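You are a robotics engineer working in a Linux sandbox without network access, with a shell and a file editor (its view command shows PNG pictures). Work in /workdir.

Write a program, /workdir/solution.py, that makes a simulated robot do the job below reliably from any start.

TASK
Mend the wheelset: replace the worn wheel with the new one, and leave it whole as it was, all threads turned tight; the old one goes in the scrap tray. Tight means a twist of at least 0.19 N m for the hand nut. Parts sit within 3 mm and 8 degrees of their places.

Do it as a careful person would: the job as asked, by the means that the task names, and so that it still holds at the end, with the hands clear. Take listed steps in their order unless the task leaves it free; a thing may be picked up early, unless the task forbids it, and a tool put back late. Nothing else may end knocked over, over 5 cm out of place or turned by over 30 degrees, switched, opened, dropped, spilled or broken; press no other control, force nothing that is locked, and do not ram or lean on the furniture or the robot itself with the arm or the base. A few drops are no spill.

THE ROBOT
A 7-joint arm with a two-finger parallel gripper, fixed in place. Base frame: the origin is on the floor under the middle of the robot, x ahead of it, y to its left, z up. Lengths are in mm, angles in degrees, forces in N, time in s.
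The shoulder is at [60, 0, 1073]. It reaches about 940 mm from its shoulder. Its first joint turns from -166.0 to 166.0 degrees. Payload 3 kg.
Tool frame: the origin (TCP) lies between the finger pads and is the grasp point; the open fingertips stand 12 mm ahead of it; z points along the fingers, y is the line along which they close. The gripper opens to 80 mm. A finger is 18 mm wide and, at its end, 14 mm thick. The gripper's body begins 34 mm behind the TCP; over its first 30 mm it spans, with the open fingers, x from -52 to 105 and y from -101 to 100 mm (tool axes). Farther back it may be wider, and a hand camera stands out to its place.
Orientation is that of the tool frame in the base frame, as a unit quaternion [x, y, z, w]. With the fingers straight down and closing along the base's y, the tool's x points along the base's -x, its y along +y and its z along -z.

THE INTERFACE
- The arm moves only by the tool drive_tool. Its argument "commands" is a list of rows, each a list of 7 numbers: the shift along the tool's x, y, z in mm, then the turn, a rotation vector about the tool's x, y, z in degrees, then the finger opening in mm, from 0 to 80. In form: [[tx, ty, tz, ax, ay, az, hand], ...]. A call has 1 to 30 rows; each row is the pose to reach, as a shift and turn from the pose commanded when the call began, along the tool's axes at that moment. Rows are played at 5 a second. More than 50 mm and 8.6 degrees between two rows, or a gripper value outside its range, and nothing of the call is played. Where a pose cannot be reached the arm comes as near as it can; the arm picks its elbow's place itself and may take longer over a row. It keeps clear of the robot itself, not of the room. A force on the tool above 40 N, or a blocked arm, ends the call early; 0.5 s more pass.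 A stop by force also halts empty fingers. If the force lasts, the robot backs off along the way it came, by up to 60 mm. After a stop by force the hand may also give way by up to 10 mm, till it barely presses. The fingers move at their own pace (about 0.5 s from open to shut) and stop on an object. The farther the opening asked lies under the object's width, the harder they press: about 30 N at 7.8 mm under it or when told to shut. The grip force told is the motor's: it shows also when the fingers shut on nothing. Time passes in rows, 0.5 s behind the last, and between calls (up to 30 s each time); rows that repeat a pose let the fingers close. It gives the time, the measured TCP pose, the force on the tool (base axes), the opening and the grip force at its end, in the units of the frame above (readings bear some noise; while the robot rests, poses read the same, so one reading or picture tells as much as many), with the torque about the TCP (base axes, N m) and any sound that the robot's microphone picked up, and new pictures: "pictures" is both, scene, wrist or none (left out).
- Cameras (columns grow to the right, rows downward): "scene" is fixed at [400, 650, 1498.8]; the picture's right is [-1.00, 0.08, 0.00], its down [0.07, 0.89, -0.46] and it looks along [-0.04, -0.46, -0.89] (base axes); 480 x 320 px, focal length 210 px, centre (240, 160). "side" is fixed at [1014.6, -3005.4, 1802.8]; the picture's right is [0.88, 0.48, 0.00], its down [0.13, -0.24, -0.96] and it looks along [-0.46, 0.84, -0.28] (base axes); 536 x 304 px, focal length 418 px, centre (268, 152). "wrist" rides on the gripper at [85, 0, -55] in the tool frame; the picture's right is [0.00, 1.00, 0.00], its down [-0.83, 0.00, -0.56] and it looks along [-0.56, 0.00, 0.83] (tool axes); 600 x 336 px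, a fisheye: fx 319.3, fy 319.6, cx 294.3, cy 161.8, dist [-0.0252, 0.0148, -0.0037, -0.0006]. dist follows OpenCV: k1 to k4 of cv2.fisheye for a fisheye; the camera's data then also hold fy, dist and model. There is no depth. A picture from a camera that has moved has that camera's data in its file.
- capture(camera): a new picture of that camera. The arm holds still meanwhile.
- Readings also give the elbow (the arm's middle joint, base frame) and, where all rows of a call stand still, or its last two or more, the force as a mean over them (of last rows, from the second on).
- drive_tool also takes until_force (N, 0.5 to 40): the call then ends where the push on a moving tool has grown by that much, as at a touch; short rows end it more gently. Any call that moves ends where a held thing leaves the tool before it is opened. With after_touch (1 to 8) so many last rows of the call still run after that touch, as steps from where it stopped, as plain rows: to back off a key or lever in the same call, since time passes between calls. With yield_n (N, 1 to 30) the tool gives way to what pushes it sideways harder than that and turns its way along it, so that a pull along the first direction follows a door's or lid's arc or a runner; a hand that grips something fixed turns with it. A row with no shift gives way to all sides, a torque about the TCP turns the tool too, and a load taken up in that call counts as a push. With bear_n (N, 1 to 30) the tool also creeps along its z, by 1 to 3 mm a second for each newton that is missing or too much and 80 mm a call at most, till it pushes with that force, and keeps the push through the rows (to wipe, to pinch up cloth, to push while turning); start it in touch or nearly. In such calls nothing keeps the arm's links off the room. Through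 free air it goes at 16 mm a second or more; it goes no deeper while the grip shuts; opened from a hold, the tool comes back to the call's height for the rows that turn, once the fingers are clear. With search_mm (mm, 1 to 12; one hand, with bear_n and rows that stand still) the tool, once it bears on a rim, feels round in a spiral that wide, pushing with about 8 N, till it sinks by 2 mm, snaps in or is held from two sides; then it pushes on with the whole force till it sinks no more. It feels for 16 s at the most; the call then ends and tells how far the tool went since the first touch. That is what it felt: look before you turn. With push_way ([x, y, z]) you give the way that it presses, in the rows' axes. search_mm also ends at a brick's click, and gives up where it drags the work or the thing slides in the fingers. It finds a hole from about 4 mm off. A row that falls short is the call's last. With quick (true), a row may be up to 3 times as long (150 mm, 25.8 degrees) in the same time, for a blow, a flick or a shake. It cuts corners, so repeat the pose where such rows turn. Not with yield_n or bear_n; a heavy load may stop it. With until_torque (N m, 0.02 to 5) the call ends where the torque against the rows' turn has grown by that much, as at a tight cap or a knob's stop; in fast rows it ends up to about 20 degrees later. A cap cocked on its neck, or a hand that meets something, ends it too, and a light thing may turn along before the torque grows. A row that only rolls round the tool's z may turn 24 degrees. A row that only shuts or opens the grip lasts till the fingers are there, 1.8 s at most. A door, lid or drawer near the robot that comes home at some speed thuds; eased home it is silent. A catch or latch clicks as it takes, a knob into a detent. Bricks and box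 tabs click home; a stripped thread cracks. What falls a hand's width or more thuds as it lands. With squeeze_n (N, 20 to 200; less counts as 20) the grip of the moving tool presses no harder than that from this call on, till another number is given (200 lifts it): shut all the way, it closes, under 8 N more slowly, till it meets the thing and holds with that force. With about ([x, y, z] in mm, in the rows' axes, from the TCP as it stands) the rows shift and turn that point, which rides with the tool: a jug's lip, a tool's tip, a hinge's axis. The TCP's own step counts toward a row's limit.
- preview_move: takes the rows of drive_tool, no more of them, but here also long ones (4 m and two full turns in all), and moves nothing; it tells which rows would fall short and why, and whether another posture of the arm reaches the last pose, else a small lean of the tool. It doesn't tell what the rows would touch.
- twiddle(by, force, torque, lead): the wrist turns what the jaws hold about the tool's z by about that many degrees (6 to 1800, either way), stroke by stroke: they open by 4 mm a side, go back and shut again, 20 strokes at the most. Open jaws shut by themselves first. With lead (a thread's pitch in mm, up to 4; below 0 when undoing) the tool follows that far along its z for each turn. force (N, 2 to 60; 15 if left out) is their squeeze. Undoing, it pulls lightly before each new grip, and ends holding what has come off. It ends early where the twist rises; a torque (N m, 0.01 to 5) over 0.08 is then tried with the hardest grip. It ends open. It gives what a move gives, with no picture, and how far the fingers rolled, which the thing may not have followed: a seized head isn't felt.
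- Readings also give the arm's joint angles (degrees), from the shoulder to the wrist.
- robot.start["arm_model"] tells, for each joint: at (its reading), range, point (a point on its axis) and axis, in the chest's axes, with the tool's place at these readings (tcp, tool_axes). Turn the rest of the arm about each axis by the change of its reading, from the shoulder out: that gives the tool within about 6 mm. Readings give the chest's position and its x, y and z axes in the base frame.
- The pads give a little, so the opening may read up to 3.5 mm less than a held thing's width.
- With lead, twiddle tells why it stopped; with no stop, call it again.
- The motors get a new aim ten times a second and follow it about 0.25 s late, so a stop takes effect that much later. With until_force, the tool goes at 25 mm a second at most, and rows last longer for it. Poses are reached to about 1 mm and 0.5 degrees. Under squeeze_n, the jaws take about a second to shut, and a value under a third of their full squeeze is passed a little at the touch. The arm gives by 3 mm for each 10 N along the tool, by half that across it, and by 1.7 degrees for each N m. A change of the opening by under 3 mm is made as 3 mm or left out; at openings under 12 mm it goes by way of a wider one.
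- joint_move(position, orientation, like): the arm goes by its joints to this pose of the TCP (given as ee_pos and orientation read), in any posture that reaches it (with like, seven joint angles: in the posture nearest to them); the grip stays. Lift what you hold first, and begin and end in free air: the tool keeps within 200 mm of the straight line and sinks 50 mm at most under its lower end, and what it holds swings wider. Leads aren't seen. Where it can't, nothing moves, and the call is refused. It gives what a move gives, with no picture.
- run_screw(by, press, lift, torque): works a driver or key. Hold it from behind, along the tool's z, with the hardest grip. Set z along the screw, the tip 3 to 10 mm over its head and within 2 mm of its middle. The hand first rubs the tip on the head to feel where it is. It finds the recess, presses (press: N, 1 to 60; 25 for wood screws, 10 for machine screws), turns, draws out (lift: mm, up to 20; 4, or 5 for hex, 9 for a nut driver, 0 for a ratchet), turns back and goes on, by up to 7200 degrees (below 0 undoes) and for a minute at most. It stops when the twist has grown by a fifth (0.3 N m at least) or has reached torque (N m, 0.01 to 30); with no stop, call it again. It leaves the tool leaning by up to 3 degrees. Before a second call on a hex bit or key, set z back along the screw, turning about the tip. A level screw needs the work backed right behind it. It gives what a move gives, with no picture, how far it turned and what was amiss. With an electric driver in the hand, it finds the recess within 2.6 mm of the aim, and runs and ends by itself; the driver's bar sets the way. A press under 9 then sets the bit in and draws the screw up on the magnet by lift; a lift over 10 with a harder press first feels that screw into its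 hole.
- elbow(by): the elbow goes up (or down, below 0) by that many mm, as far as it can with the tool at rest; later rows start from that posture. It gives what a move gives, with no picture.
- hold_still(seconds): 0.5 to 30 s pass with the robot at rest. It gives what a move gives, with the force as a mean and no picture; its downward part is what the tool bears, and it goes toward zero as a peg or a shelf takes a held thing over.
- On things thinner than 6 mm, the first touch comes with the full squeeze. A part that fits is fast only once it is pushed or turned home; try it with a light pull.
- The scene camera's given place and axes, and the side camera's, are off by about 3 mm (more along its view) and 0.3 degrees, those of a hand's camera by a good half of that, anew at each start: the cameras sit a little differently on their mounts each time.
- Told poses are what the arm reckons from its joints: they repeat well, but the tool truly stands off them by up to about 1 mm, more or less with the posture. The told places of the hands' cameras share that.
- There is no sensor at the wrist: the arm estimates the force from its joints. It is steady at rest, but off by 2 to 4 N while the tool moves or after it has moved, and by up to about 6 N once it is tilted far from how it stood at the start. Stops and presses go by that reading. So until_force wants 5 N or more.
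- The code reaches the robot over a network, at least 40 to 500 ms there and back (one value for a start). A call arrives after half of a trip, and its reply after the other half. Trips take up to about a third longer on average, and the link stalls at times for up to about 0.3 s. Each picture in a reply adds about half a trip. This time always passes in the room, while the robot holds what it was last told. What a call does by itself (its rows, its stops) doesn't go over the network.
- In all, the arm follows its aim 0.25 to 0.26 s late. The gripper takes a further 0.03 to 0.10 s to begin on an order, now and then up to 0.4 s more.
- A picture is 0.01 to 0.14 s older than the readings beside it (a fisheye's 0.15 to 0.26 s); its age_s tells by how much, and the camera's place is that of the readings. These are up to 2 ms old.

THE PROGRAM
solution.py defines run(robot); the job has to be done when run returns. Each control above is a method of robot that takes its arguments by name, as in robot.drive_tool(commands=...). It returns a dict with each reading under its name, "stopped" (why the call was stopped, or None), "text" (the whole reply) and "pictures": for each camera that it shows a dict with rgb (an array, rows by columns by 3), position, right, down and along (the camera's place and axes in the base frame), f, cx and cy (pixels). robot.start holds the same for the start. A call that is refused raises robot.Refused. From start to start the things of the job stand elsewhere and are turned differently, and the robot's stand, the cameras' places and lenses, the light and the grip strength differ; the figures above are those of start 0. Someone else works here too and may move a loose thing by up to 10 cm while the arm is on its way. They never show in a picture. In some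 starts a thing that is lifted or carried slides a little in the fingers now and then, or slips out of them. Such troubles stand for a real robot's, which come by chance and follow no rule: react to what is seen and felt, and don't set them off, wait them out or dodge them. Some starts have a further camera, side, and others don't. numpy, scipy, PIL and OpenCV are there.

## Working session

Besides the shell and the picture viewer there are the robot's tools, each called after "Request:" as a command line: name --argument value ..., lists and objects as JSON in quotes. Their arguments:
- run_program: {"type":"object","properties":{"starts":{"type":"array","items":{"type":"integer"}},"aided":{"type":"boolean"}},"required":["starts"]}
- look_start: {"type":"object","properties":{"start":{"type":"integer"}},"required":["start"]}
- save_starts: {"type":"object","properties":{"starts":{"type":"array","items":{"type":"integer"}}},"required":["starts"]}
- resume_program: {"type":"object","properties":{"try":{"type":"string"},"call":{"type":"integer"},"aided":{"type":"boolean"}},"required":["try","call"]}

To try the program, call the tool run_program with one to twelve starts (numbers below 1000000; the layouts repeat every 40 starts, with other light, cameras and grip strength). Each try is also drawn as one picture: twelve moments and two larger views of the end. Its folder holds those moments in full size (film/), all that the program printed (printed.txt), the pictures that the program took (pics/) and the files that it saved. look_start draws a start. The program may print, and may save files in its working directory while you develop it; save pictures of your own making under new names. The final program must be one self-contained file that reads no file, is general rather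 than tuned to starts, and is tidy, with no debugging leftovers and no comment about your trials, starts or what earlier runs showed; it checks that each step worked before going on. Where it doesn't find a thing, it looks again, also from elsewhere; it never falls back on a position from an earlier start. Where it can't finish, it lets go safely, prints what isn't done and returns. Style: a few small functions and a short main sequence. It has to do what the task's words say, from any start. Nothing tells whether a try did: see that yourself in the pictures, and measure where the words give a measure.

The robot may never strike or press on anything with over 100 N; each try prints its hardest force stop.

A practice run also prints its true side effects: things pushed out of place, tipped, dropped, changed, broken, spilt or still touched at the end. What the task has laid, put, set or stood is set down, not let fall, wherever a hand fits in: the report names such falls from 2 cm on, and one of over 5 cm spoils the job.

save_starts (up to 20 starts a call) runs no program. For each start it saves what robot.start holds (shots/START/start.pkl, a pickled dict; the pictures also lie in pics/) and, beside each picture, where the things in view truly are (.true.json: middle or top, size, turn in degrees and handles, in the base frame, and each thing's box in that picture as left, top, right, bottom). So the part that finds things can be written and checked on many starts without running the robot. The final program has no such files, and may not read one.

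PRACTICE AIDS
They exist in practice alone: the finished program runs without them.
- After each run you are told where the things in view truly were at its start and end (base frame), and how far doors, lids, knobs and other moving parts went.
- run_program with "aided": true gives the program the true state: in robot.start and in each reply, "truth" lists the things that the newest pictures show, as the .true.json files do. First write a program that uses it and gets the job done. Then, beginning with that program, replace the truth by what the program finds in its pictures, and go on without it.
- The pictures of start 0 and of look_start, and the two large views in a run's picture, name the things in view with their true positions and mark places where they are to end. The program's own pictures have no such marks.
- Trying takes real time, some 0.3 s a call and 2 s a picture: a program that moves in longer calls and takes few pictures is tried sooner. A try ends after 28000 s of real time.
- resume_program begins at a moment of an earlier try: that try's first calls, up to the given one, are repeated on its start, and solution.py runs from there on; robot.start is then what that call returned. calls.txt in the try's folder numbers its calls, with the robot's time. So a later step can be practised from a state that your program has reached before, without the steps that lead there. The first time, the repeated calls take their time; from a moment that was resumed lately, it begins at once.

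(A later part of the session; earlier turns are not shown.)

Request:
run_program --starts '[41,43,44,47,48,50,51,52]' --aided true

```text
start 41: the program ran to its end; ended at 709 s after 425 calls; force stops 0; side effects: none; picture: runs/018_start41/film.png
truly, at the start (base frame, mm): roughing wheel middle [589.0, -363.0, 784.0], turned -135.0 degrees; polishing wheel middle [589.0, -363.0, 812.0], turned -135.0 degrees; new wheel middle [725.0, -268.0, 754.0], turned 159.0 degrees; clamp flange middle [589.0, -363.0, 859.0], turned -135.0 degrees; hand nut middle [589.0, -363.0, 878.0], turned -135.0 degrees; worn wheel middle [589.0, -363.0, 840.0], turned -135.0 degrees; scrap tray top [510.0, -506.0, 744.0], turned 45.0 degrees
truly, at the end (base frame, mm): roughing wheel middle [589.0, -363.0, 784.0], turned -135.0 degrees; polishing wheel middle [589.0, -363.0, 812.0], turned -135.0 degrees; new wheel middle [590.0, -363.0, 840.0], turned -133.0 degrees; clamp flange middle [590.0, -363.0, 859.0], turned -121.0 degrees; hand nut middle [589.0, -363.0, 878.0], turned 116.0 degrees; worn wheel middle [510.0, -503.0, 758.0], turned -75.0 degrees; scrap tray top [510.0, -506.0, 744.0], turned 45.0 degrees; scrap tray middle [510.0, -506.0, 750.0], turned -135.0 degrees; leaflet middle [800.0, -507.0, 873.0], turned -134.0 degrees; cloth carton middle [775.0, -170.0, 749.0], turned -45.0 degrees; spray carton middle [692.0, -83.0, 751.0], turned -45.0 degrees; battery middle [348.0, -595.0, 768.0], turned -135.0 degrees; lens stop middle [404.0, -645.0, 762.0], turned -135.0 degrees; battery middle [323.0, -620.0, 768.0], turned -135.0 degrees; teal mailer right inner wall middle [793.0, -63.0, 741.0], turned to 0.0 degrees (shut 90.0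, open 0.0); lens table middle [482.0, -730.0, 749.0], turned -45.0 degrees
truly, parts that move: teal mailer right inner wall turns from 90 (shut) to 0 (open) degrees: 0 at the start, 0 to 0 on the way, 0 at the end; teal mailer right wall top turns from 90 (shut) to 0 (open) degrees: 0 at the start, 0 to 0 on the way, 0 at the end; teal mailer right outer wall turns from 90 (shut) to 0 (open) degrees: -0 at the start, -0 to -0 on the way, -0 at the end; teal mailer right front ear turns from 90 (shut) to 0 (open) degrees: -0 at the start, -0 to -0 on the way, -0 at the end; teal mailer right back ear turns from 90 (shut) to 0 (open) degrees: 0 at the start, 0 to 0 on the way, 0 at the end; teal mailer right lid wing turns from 90 (shut) to 0 (open) degrees: 0 at the start, 0 to 0 on the way, 0 at the end; teal mailer front wall turns from 90 (shut) to 0 (open) degrees: 0 at the start, 0 to 0 on the way, 0 at the end
 207.0 DROP clamp flange [588.6, -363.1, 934.7]
 208.7 trying again: the clamp flange slipped out of the fingers
 415.6 DROP clamp flange [677.8, -166.5, 763.6]
 417.3 trying again: the clamp flange slipped out of the fingers
 496.3 DROP hand nut [588.8, -363.0, 932.3]
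 497.9 trying again: the hand nut slipped out of the fingers
 527.6 DROP hand nut [588.1, -363.8, 921.5]
 529.1 trying again: the hand nut slipped out of the fingers
 706.0 the wheel set is mended

start 43: the program ran to its end; ended at 345 s after 201 calls; force stops 0; side effects: none; picture: runs/018_start43/film.png
truly, at the start (base frame, mm): roughing wheel middle [723.0, 210.0, 784.0], turned -90.0 degrees; polishing wheel middle [723.0, 210.0, 812.0], turned -90.0 degrees; new wheel middle [770.0, 352.0, 754.0], turned -96.0 degrees; clamp flange middle [723.0, 210.0, 859.0], turned -90.0 degrees; hand nut middle [723.0, 210.0, 878.0], turned -90.0 degrees; worn wheel middle [723.0, 210.0, 840.0], turned -90.0 degrees; scrap tray top [768.0, 53.0, 744.0], turned 90.0 degrees
truly, at the end (base frame, mm): roughing wheel middle [723.0, 210.0, 784.0], turned -90.0 degrees; polishing wheel middle [723.0, 210.0, 812.0], turned -90.0 degrees; new wheel middle [778.0, 356.0, 754.0], turned -96.0 degrees; clamp flange middle [723.0, 210.0, 859.0], turned -90.0 degrees; hand nut middle [705.0, 324.0, 752.0], turned 147.0 degrees; worn wheel middle [723.0, 210.0, 840.0], turned -90.0 degrees; scrap tray top [768.0, 53.0, 744.0], turned 90.0 degrees; cloth carton middle [718.0, 478.0, 749.0], turned 0.0 degrees; spray carton middle [598.0, 480.0, 751.0], turned 0.0 degrees; teal mailer right inner wall middle [655.0, 566.0, 741.0], turned to 0.0 degrees (shut 90.0, open 0.0); scrap tray middle [768.0, 53.0, 750.0], turned -90.0 degrees; leaflet middle [1009.0, 204.0, 873.0], turned -84.0 degrees; teal mailer right outer wall middle [655.0, 635.0, 741.0], turned to -0.0 degrees (shut 90.0, open 0.0); teal mailer right back ear middle [742.0, 645.0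, 741.0], turned to 0.0 degrees (shut 90.0, open 0.0); teal mailer right front ear middle [568.0, 645.0, 741.0], turned to -0.0 degrees (shut 90.0, open 0.0); teal mailer right lid wing middle [830.0, 655.0, 741.0], turned to 0.0 degrees (shut 90.0, open 0.0)
truly, parts that move: teal mailer right inner wall turns from 90 (shut) to 0 (open) degrees: 0 at the start, 0 to 0 on the way, 0 at the end; teal mailer right wall top turns from 90 (shut) to 0 (open) degrees: 0 at the start, 0 to 0 on the way, 0 at the end; teal mailer right outer wall turns from 90 (shut) to 0 (open) degrees: -0 at the start, -0 to -0 on the way, -0 at the end; teal mailer right back ear turns from 90 (shut) to 0 (open) degrees: 0 at the start, 0 to 0 on the way, 0 at the end; teal mailer right front ear turns from 90 (shut) to 0 (open) degrees: -0 at the start, -0 to -0 on the way, -0 at the end; teal mailer right lid wing turns from 90 (shut) to 0 (open) degrees: 0 at the start, 0 to 0 on the way, 0 at the end
 172.8 DROP hand nut [710.7, 223.9, 934.6]
 174.3 trying again: the hand nut slipped out of the fingers
 200.9 trying again: the fingers did not get around the hand nut
 229.2 trying again: the fingers did not get around the hand nut
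 256.7 trying again: the fingers did not get around the hand nut
 284.0 trying again: the fingers did not get around the hand nut
 310.9 trying again: the fingers did not get around the hand nut
 337.9 trying again: the fingers did not get around the hand nut
 342.7 stopped: gave up on the hand nut; not done: take off the hand nut, take off the clamp flange, scrap the worn wheel, put on the new wheel, put on the clamp flange, put on the hand nut

start 44: the program ran to its end; ended at 788 s after 442 calls; force stops 0; side effects: ws flange was dropped, not set down; ws nut was dropped, not set down; ws bevel was dropped, not set down; picture: runs/018_start44/film.png
truly, at the start (base frame, mm): roughing wheel middle [646.0, 377.0, 784.0], turned -45.0 degrees; polishing wheel middle [646.0, 377.0, 812.0], turned -45.0 degrees; new wheel middle [590.0, 587.0, 754.0], turned -119.0 degrees; clamp flange middle [646.0, 377.0, 859.0], turned -45.0 degrees; hand nut middle [646.0, 377.0, 878.0], turned -45.0 degrees; worn wheel middle [646.0, 377.0, 840.0], turned -45.0 degrees; scrap tray top [788.0, 298.0, 744.0], turned 135.0 degrees; spray carton middle [366.0, 479.0, 751.0], turned 45.0 degrees
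truly, at the end (base frame, mm): roughing wheel middle [646.0, 377.0, 784.0], turned -45.0 degrees; polishing wheel middle [646.0, 377.0, 812.0], turned -45.0 degrees; new wheel middle [645.0, 377.0, 840.0], turned -44.0 degrees; clamp flange middle [646.0, 377.0, 859.0], turned -82.0 degrees; hand nut middle [646.0, 377.0, 878.0], turned 55.0 degrees; worn wheel middle [785.0, 297.0, 758.0], turned -70.0 degrees; scrap tray top [788.0, 298.0, 744.0], turned 135.0 degrees; scrap tray middle [788.0, 298.0, 750.0], turned -45.0 degrees; leaflet middle [829.0, 621.0, 873.0], turned -42.0 degrees; cloth carton middle [453.0, 563.0, 749.0], turned 45.0 degrees; spray carton middle [366.0, 479.0, 751.0], turned 45.0 degrees; battery middle [878.0, 136.0, 768.0], turned -45.0 degrees; lens stop middle [928.0, 192.0, 762.0], turned -45.0 degrees; battery middle [903.0, 111.0, 768.0], turned -45.0 degrees; teal mailer right inner wall middle [346.0, 580.0, 741.0], turned to 0.0 degrees (shut 90.0, open 0.0); lens table middle [1013.0, 270.0, 749.0], turned 45.0 degrees
truly, parts that move: teal mailer right inner wall turns from 90 (shut) to 0 (open) degrees: 0 at the start, 0 to 0 on the way, 0 at the end; teal mailer right wall top turns from 90 (shut) to 0 (open) degrees: 0 at the start, 0 to 0 on the way, 0 at the end; teal mailer right outer wall turns from 90 (shut) to 0 (open) degrees: -0 at the start, -0 to -0 on the way, -0 at the end; teal mailer right back ear turns from 90 (shut) to 0 (open) degrees: 0 at the start, 0 to 0 on the way, 0 at the end; teal mailer right front ear turns from 90 (shut) to 0 (open) degrees: -0 at the start, -0 to -0 on the way, -0 at the end; teal mailer right lid wing turns from 90 (shut) to 0 (open) degrees: 0 at the start, 0 to 0 on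 the way, 0 at the end
 173.0 DROP hand nut [546.9, 443.6, 935.8]
 174.8 trying again: the hand nut slipped out of the fingers
 206.7 DROP hand nut [554.4, 438.9, 917.4]
 208.3 trying again: the hand nut slipped out of the fingers
 397.7 DROP new wheel [624.1, 455.0, 935.6]
 399.4 trying again: the new wheel slipped out of the fingers
 431.7 DROP new wheel [619.5, 486.5, 899.3]
 433.5 trying again: the new wheel slipped out of the fingers
 523.4 DROP clamp flange [493.6, 431.0, 935.5]
 525.2 trying again: the clamp flange slipped out of the fingers
 557.1 DROP clamp flange [494.7, 432.4, 842.4]
 558.9 trying again: the clamp flange slipped out of the fingers
 784.7 the wheel set is mended

start 47: the program ran to its end; ended at 782 s after 441 calls; force stops 1, the hardest at 40 N; side effects: none; picture: runs/018_start47/film.png
truly, at the start (base frame, mm): roughing wheel middle [160.0, -723.0, 784.0], turned 180.0 degrees; polishing wheel middle [160.0, -723.0, 812.0], turned -180.0 degrees; new wheel middle [317.0, -624.0, 754.0], turned 74.0 degrees; clamp flange middle [160.0, -723.0, 859.0], turned 180.0 degrees; hand nut middle [160.0, -723.0, 878.0], turned 180.0 degrees; worn wheel middle [160.0, -723.0, 840.0], turned -180.0 degrees; scrap tray top [3.0, -768.0, 744.0], turned 0.0 degrees
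truly, at the end (base frame, mm): roughing wheel middle [160.0, -723.0, 784.0], turned 180.0 degrees; polishing wheel middle [160.0, -723.0, 812.0], turned 180.0 degrees; new wheel middle [160.0, -724.0, 840.0], turned -178.0 degrees; clamp flange middle [92.0, -686.0, 754.0], turned -153.0 degrees; hand nut middle [112.0, -570.0, 752.0], turned 73.0 degrees; worn wheel middle [5.0, -763.0, 758.0], turned 135.0 degrees; scrap tray top [3.0, -768.0, 744.0], turned 0.0 degrees; scrap tray middle [3.0, -768.0, 750.0], turned -180.0 degrees; battery middle [-175.0, -717.0, 768.0], turned 180.0 degrees; lens stop middle [-170.0, -792.0, 762.0], turned 180.0 degrees; battery middle [-210.0, -717.0, 768.0], turned 180.0 degrees; leaflet middle [212.0, -1038.0, 873.0], turned 179.0 degrees; target lamp middle [-245.0, -717.0, 756.0], turned -180.0 degrees; cloth carton middle [433.0, -721.0, 749.0], turned -93.0 degrees; lens table middle [-175.0, -907.0, 749.0], turned -90.0 degrees; spray carton middle [430.0, -598.0, 751.0], turned -90.0 degrees
truly, parts that move: teal mailer right inner wall turns from 90 (shut) to 0 (open) degrees: 0 at the start, 0 to 0 on the way, 0 at the end; teal mailer right wall top turns from 90 (shut) to 0 (open) degrees: 0 at the start, 0 to 0 on the way, 0 at the end; teal mailer right outer wall turns from 90 (shut) to 0 (open) degrees: -0 at the start, -0 to -0 on the way, -0 at the end; teal mailer right back ear turns from 90 (shut) to 0 (open) degrees: 0 at the start, 0 to 0 on the way, 0 at the end; teal mailer right lid wing turns from 90 (shut) to 0 (open) degrees: 0 at the start, 0 to 0 on the way, 0 at the end; teal mailer right front ear turns from 90 (shut) to 0 (open) degrees: -0 at the start, -0 to -0 on the way, -0 at the end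; teal mailer back wall turns from 90 (shut) to 0 (open) degrees: -0 at the start, -0 to -0 on the way, -0 at the end; teal mailer lid turns from 90 (shut) to 0 (open) degrees: -0 at the start, -0 to -0 on the way, -0 at the end
 174.5 DROP hand nut [197.2, -727.2, 936.3]
 176.1 trying again: the hand nut slipped out of the fingers
 207.7 DROP hand nut [388.3, -712.2, 771.8]
 235.4 trying again: the hand nut slipped out of the fingers
 267.5 trying again: the hand nut slipped out of the fingers
 459.8 trying again: the hand nut slipped out of the fingers
 693.8 trying again: the clamp flange slipped out of the fingers
 726.5 DROP clamp flange [114.4, -687.4, 935.8]
 728.1 trying again: the clamp flange slipped out of the fingers
 738.2 trying again: the hand has no room or reach there
 747.9 trying again: the hand has no room or reach there
 757.6 trying again: the hand has no room or reach there
 767.6 trying again: the hand has no room or reach there
 777.2 trying again: the hand has no room or reach there
 779.6 stopped: gave up on the clamp flange; not done: put on the clamp flange, put on the hand nut

start 48: the program ran to its end; ended at 548 s after 289 calls; force stops 0; side effects: ws flange on the floor; picture: runs/018_start48/film.png
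truly, at the start (base frame, mm): roughing wheel middle [363.0, 660.0, 784.0], turned -45.0 degrees; polishing wheel middle [363.0, 660.0, 812.0], turned -45.0 degrees; new wheel middle [240.0, 737.0, 754.0], turned -127.0 degrees; clamp flange middle [363.0, 660.0, 859.0], turned -45.0 degrees; hand nut middle [363.0, 660.0, 878.0], turned -45.0 degrees; worn wheel middle [363.0, 660.0, 840.0], turned -45.0 degrees; scrap tray top [506.0, 581.0, 744.0], turned 135.0 degrees
truly, at the end (base frame, mm): roughing wheel middle [363.0, 660.0, 784.0], turned -45.0 degrees; polishing wheel middle [363.0, 660.0, 812.0], turned -45.0 degrees; new wheel middle [240.0, 737.0, 754.0], turned -127.0 degrees; hand nut middle [125.0, 684.0, 752.0], turned -45.0 degrees; worn wheel middle [363.0, 660.0, 840.0], turned -45.0 degrees; scrap tray top [506.0, 581.0, 744.0], turned 135.0 degrees; scrap tray middle [506.0, 581.0, 750.0], turned -45.0 degrees; leaflet middle [594.0, 877.0, 873.0], turned -36.0 degrees; lens stop middle [645.0, 475.0, 762.0], turned -45.0 degrees; battery middle [595.0, 419.0, 768.0], turned -45.0 degrees; lens table middle [730.0, 553.0, 749.0], turned 45.0 degrees; battery middle [620.0, 394.0, 768.0], turned -45.0 degrees; axis wheel middle [701.0, 426.0, 746.0], turned -45.0 degrees; target lamp middle [645.0, 369.0, 756.0], turned -45.0 degrees; marker pad middle [776.0, 493.0, 747.0], turned -45.0 degrees; parts stand middle [651.0, 363.0, 748.0], turned -45.0 degrees
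truly, parts that move: teal mailer right inner wall turns from 90 (shut) to 0 (open) degrees: 0 at the start, 0 to 0 on the way, 0 at the end; teal mailer right wall top turns from 90 (shut) to 0 (open) degrees: 0 at the start, 0 to 0 on the way, 0 at the end; teal mailer right front ear turns from 90 (shut) to 0 (open) degrees: -0 at the start, -0 to -0 on the way, -0 at the end; teal mailer right outer wall turns from 90 (shut) to 0 (open) degrees: -0 at the start, -0 to -0 on the way, -0 at the end; teal mailer right back ear turns from 90 (shut) to 0 (open) degrees: 0 at the start, 0 to 0 on the way, 0 at the end; teal mailer right lid wing turns from 90 (shut) to 0 (open) degrees: 0 at the start, 0 to 0 on the way, 0 at the end; teal mailer front wall turns from 90 (shut) to 0 (open) degrees: 0 at the start, 0 to 0 on the way, 0 at the end
 191.7 DROP clamp flange [362.5, 659.5, 935.4]
 193.2 trying again: the clamp flange slipped out of the fingers
 217.7 DROP clamp flange [261.4, 643.0, 935.8]
 219.2 trying again: the clamp flange slipped out of the fingers
 289.0 trying again: the clamp flange was not found
 355.4 trying again: the clamp flange was not found
 424.1 trying again: the clamp flange was not found
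 466.8 trying again: the hand has no room or reach there
 545.2 trying again: the clamp flange was not found
 546.8 stopped: gave up on the clamp flange; not done: take off the clamp flange, scrap the worn wheel, put on the new wheel, put on the clamp flange, put on the hand nut

start 50: the program ran to its end; ended at 1067 s after 567 calls; force stops 0; side effects: none; picture: runs/018_start50/film.png
truly, at the start (base frame, mm): roughing wheel middle [646.0, 377.0, 784.0], turned -45.0 degrees; polishing wheel middle [646.0, 377.0, 812.0], turned -45.0 degrees; new wheel middle [596.0, 531.0, 754.0], turned -25.0 degrees; clamp flange middle [646.0, 377.0, 859.0], turned -45.0 degrees; hand nut middle [646.0, 377.0, 878.0], turned -45.0 degrees; worn wheel middle [646.0, 377.0, 840.0], turned -45.0 degrees; scrap tray top [788.0, 298.0, 744.0], turned 135.0 degrees; spray carton middle [366.0, 479.0, 751.0], turned 45.0 degrees; teal mailer right front ear middle [229.0, 575.0, 741.0], turned to -0.0 degrees (shut 90.0, open 0.0); teal mailer right inner wall middle [346.0, 580.0, 741.0], turned to 0.0 degrees (shut 90.0, open 0.0); teal mailer right wall top middle [322.0, 605.0, 741.0], turned to 0.0 degrees (shut 90.0, open 0.0); teal mailer right outer wall middle [297.0, 629.0, 741.0], turned to -0.0 degrees (shut 90.0, open 0.0); teal mailer front wall middle [139.0, 663.0, 741.0], turned to 0.0 degrees (shut 90.0, open 0.0); cloth carton middle [453.0, 563.0, 749.0], turned 45.0 degrees
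truly, at the end (base frame, mm): roughing wheel middle [646.0, 376.0, 784.0], turned -45.0 degrees; polishing wheel middle [646.0, 376.0, 812.0], turned -45.0 degrees; new wheel middle [620.0, 497.0, 754.0], turned 65.0 degrees; clamp flange middle [615.0, 219.0, 746.0], turned -34.0 degrees; hand nut middle [498.0, 440.0, 752.0], turned -122.0 degrees; worn wheel middle [786.0, 297.0, 758.0], turned -70.0 degrees; scrap tray top [788.0, 298.0, 744.0], turned 135.0 degrees; leaflet middle [828.0, 596.0, 873.0], turned -47.0 degrees; cloth carton middle [453.0, 563.0, 749.0], turned 45.0 degrees; spray carton middle [366.0, 479.0, 751.0], turned 45.0 degrees; scrap tray middle [788.0, 298.0, 750.0], turned -45.0 degrees; teal mailer right inner wall middle [346.0, 580.0, 741.0], turned to 0.0 degrees (shut 90.0, open 0.0); teal mailer right wall top middle [322.0, 605.0, 741.0], turned to 0.0 degrees (shut 90.0, open 0.0); teal mailer right lid wing middle [407.0, 767.0, 741.0], turned to 0.0 degrees (shut 90.0, open 0.0); teal mailer right outer wall middle [297.0, 629.0, 741.0], turned to -0.0 degrees (shut 90.0, open 0.0)
truly, parts that move: teal mailer right front ear turns from 90 (shut) to 0 (open) degrees: -0 at the start, -0 to -0 on the way, -0 at the end; teal mailer right inner wall turns from 90 (shut) to 0 (open) degrees: 0 at the start, 0 to 0 on the way, 0 at the end; teal mailer right wall top turns from 90 (shut) to 0 (open) degrees: 0 at the start, 0 to 0 on the way, 0 at the end; teal mailer right outer wall turns from 90 (shut) to 0 (open) degrees: -0 at the start, -0 to -0 on the way, -0 at the end; teal mailer front wall turns from 90 (shut) to 0 (open) degrees: 0 at the start, 0 to 0 on the way, 0 at the end; teal mailer right lid wing turns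 from 90 (shut) to 0 (open) degrees: 0 at the start, 0 to 0 on the way, 0 at the end; teal mailer back wall turns from 90 (shut) to 0 (open) degrees: -0 at the start, -0 to -0 on the way, -0 at the end; teal mailer lid turns from 90 (shut) to 0 (open) degrees: -0 at the start, -0 to -0 on the way, -0 at the end
 165.6 DROP hand nut [672.6, 207.6, 816.0]
 167.1 trying again: the hand nut slipped out of the fingers
 198.2 DROP hand nut [671.9, 207.6, 826.8]
 199.7 trying again: the hand nut slipped out of the fingers
 375.6 DROP new wheel [644.2, 377.6, 935.1]
 377.1 trying again: the new wheel slipped out of the fingers
 411.9 trying again: the fingers did not get around the new wheel
 549.0 trying again: the new wheel does not stay where it was seen
 678.6 trying again: the new wheel does not stay where it was seen
 806.0 trying again: the new wheel does not stay where it was seen
 932.2 trying again: the new wheel does not stay where it was seen
1061.0 trying again: the new wheel does not stay where it was seen
1065.4 stopped: gave up on the new wheel; not done: put on the new wheel, put on the clamp flange, put on the hand nut

start 51: the program ran to its end; ended at 883 s after 407 calls; force stops 0; side effects: ws nut on the floor; picture: runs/018_start51/film.png
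truly, at the start (base frame, mm): roughing wheel middle [221.0, 589.0, 784.0], turned -45.0 degrees; polishing wheel middle [221.0, 589.0, 812.0], turned -45.0 degrees; new wheel middle [87.0, 695.0, 754.0], turned -139.0 degrees; clamp flange middle [221.0, 589.0, 859.0], turned -45.0 degrees; hand nut middle [221.0, 589.0, 878.0], turned -45.0 degrees; worn wheel middle [221.0, 589.0, 840.0], turned -45.0 degrees; scrap tray top [364.0, 510.0, 744.0], turned 135.0 degrees; battery middle [454.0, 348.0, 768.0], turned -45.0 degrees; battery middle [479.0, 323.0, 768.0], turned -45.0 degrees; target lamp middle [503.0, 298.0, 756.0], turned -45.0 degrees; marker pin middle [526.0, 276.0, 757.0], turned -45.0 degrees; parts stand middle [509.0, 293.0, 748.0], turned -45.0 degrees; lens stop middle [503.0, 404.0, 762.0], turned -45.0 degrees; marker pin middle [569.0, 233.0, 757.0], turned -45.0 degrees; axis wheel middle [560.0, 355.0, 746.0], turned -45.0 degrees; battery cover middle [606.0, 295.0, 751.0], turned -45.0 degrees
truly, at the end (base frame, mm): roughing wheel middle [221.0, 589.0, 784.0], turned -45.0 degrees; polishing wheel middle [221.0, 589.0, 812.0], turned -45.0 degrees; new wheel middle [87.0, 695.0, 754.0], turned -139.0 degrees; clamp flange middle [221.0, 589.0, 859.0], turned -45.0 degrees; worn wheel middle [221.0, 589.0, 840.0], turned -45.0 degrees; scrap tray top [364.0, 510.0, 744.0], turned 135.0 degrees; scrap tray middle [364.0, 510.0, 750.0], turned -45.0 degrees; battery middle [454.0, 348.0, 768.0], turned -45.0 degrees; battery middle [479.0, 323.0, 768.0], turned -45.0 degrees; lens stop middle [503.0, 404.0, 762.0], turned -45.0 degrees; target lamp middle [503.0, 298.0, 756.0], turned -45.0 degrees; parts stand middle [509.0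, 293.0, 748.0], turned -45.0 degrees; marker pin middle [526.0, 276.0, 757.0], turned -45.0 degrees; axis wheel middle [560.0, 355.0, 746.0], turned -45.0 degrees; marker pin middle [547.0, 255.0, 757.0], turned -45.0 degrees; marker pin middle [569.0, 233.0, 757.0], turned -45.0 degrees
truly, parts that move: teal mailer right inner wall turns from 90 (shut) to 0 (open) degrees: 0 at the start, 0 to 0 on the way, 0 at the end; teal mailer right wall top turns from 90 (shut) to 0 (open) degrees: 0 at the start, 0 to 0 on the way, 0 at the end; teal mailer right outer wall turns from 90 (shut) to 0 (open) degrees: -0 at the start, -0 to -0 on the way, -0 at the end; teal mailer right back ear turns from 90 (shut) to 0 (open) degrees: 0 at the start, 0 to 0 on the way, 0 at the end; teal mailer right front ear turns from 90 (shut) to 0 (open) degrees: -0 at the start, -0 to -0 on the way, -0 at the end; teal mailer right lid wing turns from 90 (shut) to 0 (open) degrees: 0 at the start, 0 to 0 on the way, 0 at the end
 183.7 DROP hand nut [142.5, 576.9, 935.5]
 185.2 trying again: the hand nut slipped out of the fingers
 306.8 trying again: the upturned nut was not found
 423.8 trying again: the upturned nut was not found
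 541.1 trying again: the upturned nut was not found
 653.0 trying again: the upturned nut was not found
 765.7 trying again: the upturned nut was not found
 877.7 trying again: the upturned nut was not found
 880.7 stopped: gave up on the hand nut; not done: take off the hand nut, take off the clamp flange, scrap the worn wheel, put on the new wheel, put on the clamp flange, put on the hand nut

start 52: the program ran to its end; ended at 1067 s after 580 calls; force stops 0; side effects: none; picture: runs/018_start52/film.png
truly, at the start (base frame, mm): roughing wheel middle [423.0, 510.0, 784.0], turned -90.0 degrees; polishing wheel middle [423.0, 510.0, 812.0], turned -90.0 degrees; new wheel middle [464.0, 668.0, 754.0], turned -65.0 degrees; clamp flange middle [423.0, 510.0, 859.0], turned -90.0 degrees; hand nut middle [423.0, 510.0, 878.0], turned -90.0 degrees; worn wheel middle [423.0, 510.0, 840.0], turned -90.0 degrees; scrap tray top [468.0, 353.0, 744.0], turned 90.0 degrees; battery middle [417.0, 175.0, 768.0], turned -90.0 degrees
truly, at the end (base frame, mm): roughing wheel middle [423.0, 510.0, 784.0], turned -90.0 degrees; polishing wheel middle [423.0, 510.0, 812.0], turned -90.0 degrees; new wheel middle [423.0, 511.0, 840.0], turned -89.0 degrees; clamp flange middle [423.0, 511.0, 859.0], turned -107.0 degrees; hand nut middle [423.0, 510.0, 878.0], turned 175.0 degrees; worn wheel middle [466.0, 351.0, 758.0], turned -76.0 degrees; scrap tray top [468.0, 353.0, 744.0], turned 90.0 degrees; scrap tray middle [468.0, 353.0, 750.0], turned -90.0 degrees; cloth carton middle [418.0, 778.0, 749.0], turned 0.0 degrees; leaflet middle [747.0, 560.0, 873.0], turned -100.0 degrees; spray carton middle [298.0, 780.0, 751.0], turned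 0.0 degrees; battery middle [417.0, 175.0, 768.0], turned -90.0 degrees; lens stop middle [492.0, 180.0, 762.0], turned -90.0 degrees; battery middle [417.0, 140.0, 768.0], turned -90.0 degrees; teal mailer right inner wall middle [355.0, 866.0, 741.0], turned to 0.0 degrees (shut 90.0, open 0.0); lens table middle [607.0, 175.0, 749.0], turned 0.0 degrees
truly, parts that move: teal mailer right inner wall turns from 90 (shut) to 0 (open) degrees: 0 at the start, 0 to 0 on the way, 0 at the end; teal mailer right wall top turns from 90 (shut) to 0 (open) degrees: 0 at the start, 0 to 0 on the way, 0 at the end; teal mailer right outer wall turns from 90 (shut) to 0 (open) degrees: -0 at the start, -0 to -0 on the way, -0 at the end; teal mailer right front ear turns from 90 (shut) to 0 (open) degrees: -0 at the start, -0 to -0 on the way, -0 at the end; teal mailer right back ear turns from 90 (shut) to 0 (open) degrees: 0 at the start, 0 to 0 on the way, 0 at the end; teal mailer right lid wing turns from 90 (shut) to 0 (open) degrees: 0 at the start, 0 to 0 on the way, 0 at the end
 174.5 DROP hand nut [267.0, 547.7, 876.7]
 176.3 trying again: the hand nut slipped out of the fingers
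 209.7 DROP hand nut [268.3, 549.3, 769.0]
 255.8 trying again: the clamp flange slipped out of the fingers
 337.6 DROP worn wheel [467.9, 356.4, 850.6]
 339.5 trying again: the worn wheel slipped out of the fingers
 374.9 DROP worn wheel [467.4, 355.1, 784.7]
 376.7 trying again: the worn wheel slipped out of the fingers
 485.5 DROP new wheel [463.0, 668.3, 780.5]
 487.1 trying again: the new wheel slipped out of the fingers
 585.2 DROP clamp flange [349.3, 501.7, 934.7]
 587.0 trying again: the clamp flange slipped out of the fingers
 616.8 DROP clamp flange [307.2, 497.5, 772.9]
 618.2 trying again: the clamp flange slipped out of the fingers
 705.0 trying again: the hand nut slipped out of the fingers
1063.5 the wheel set is mended
```

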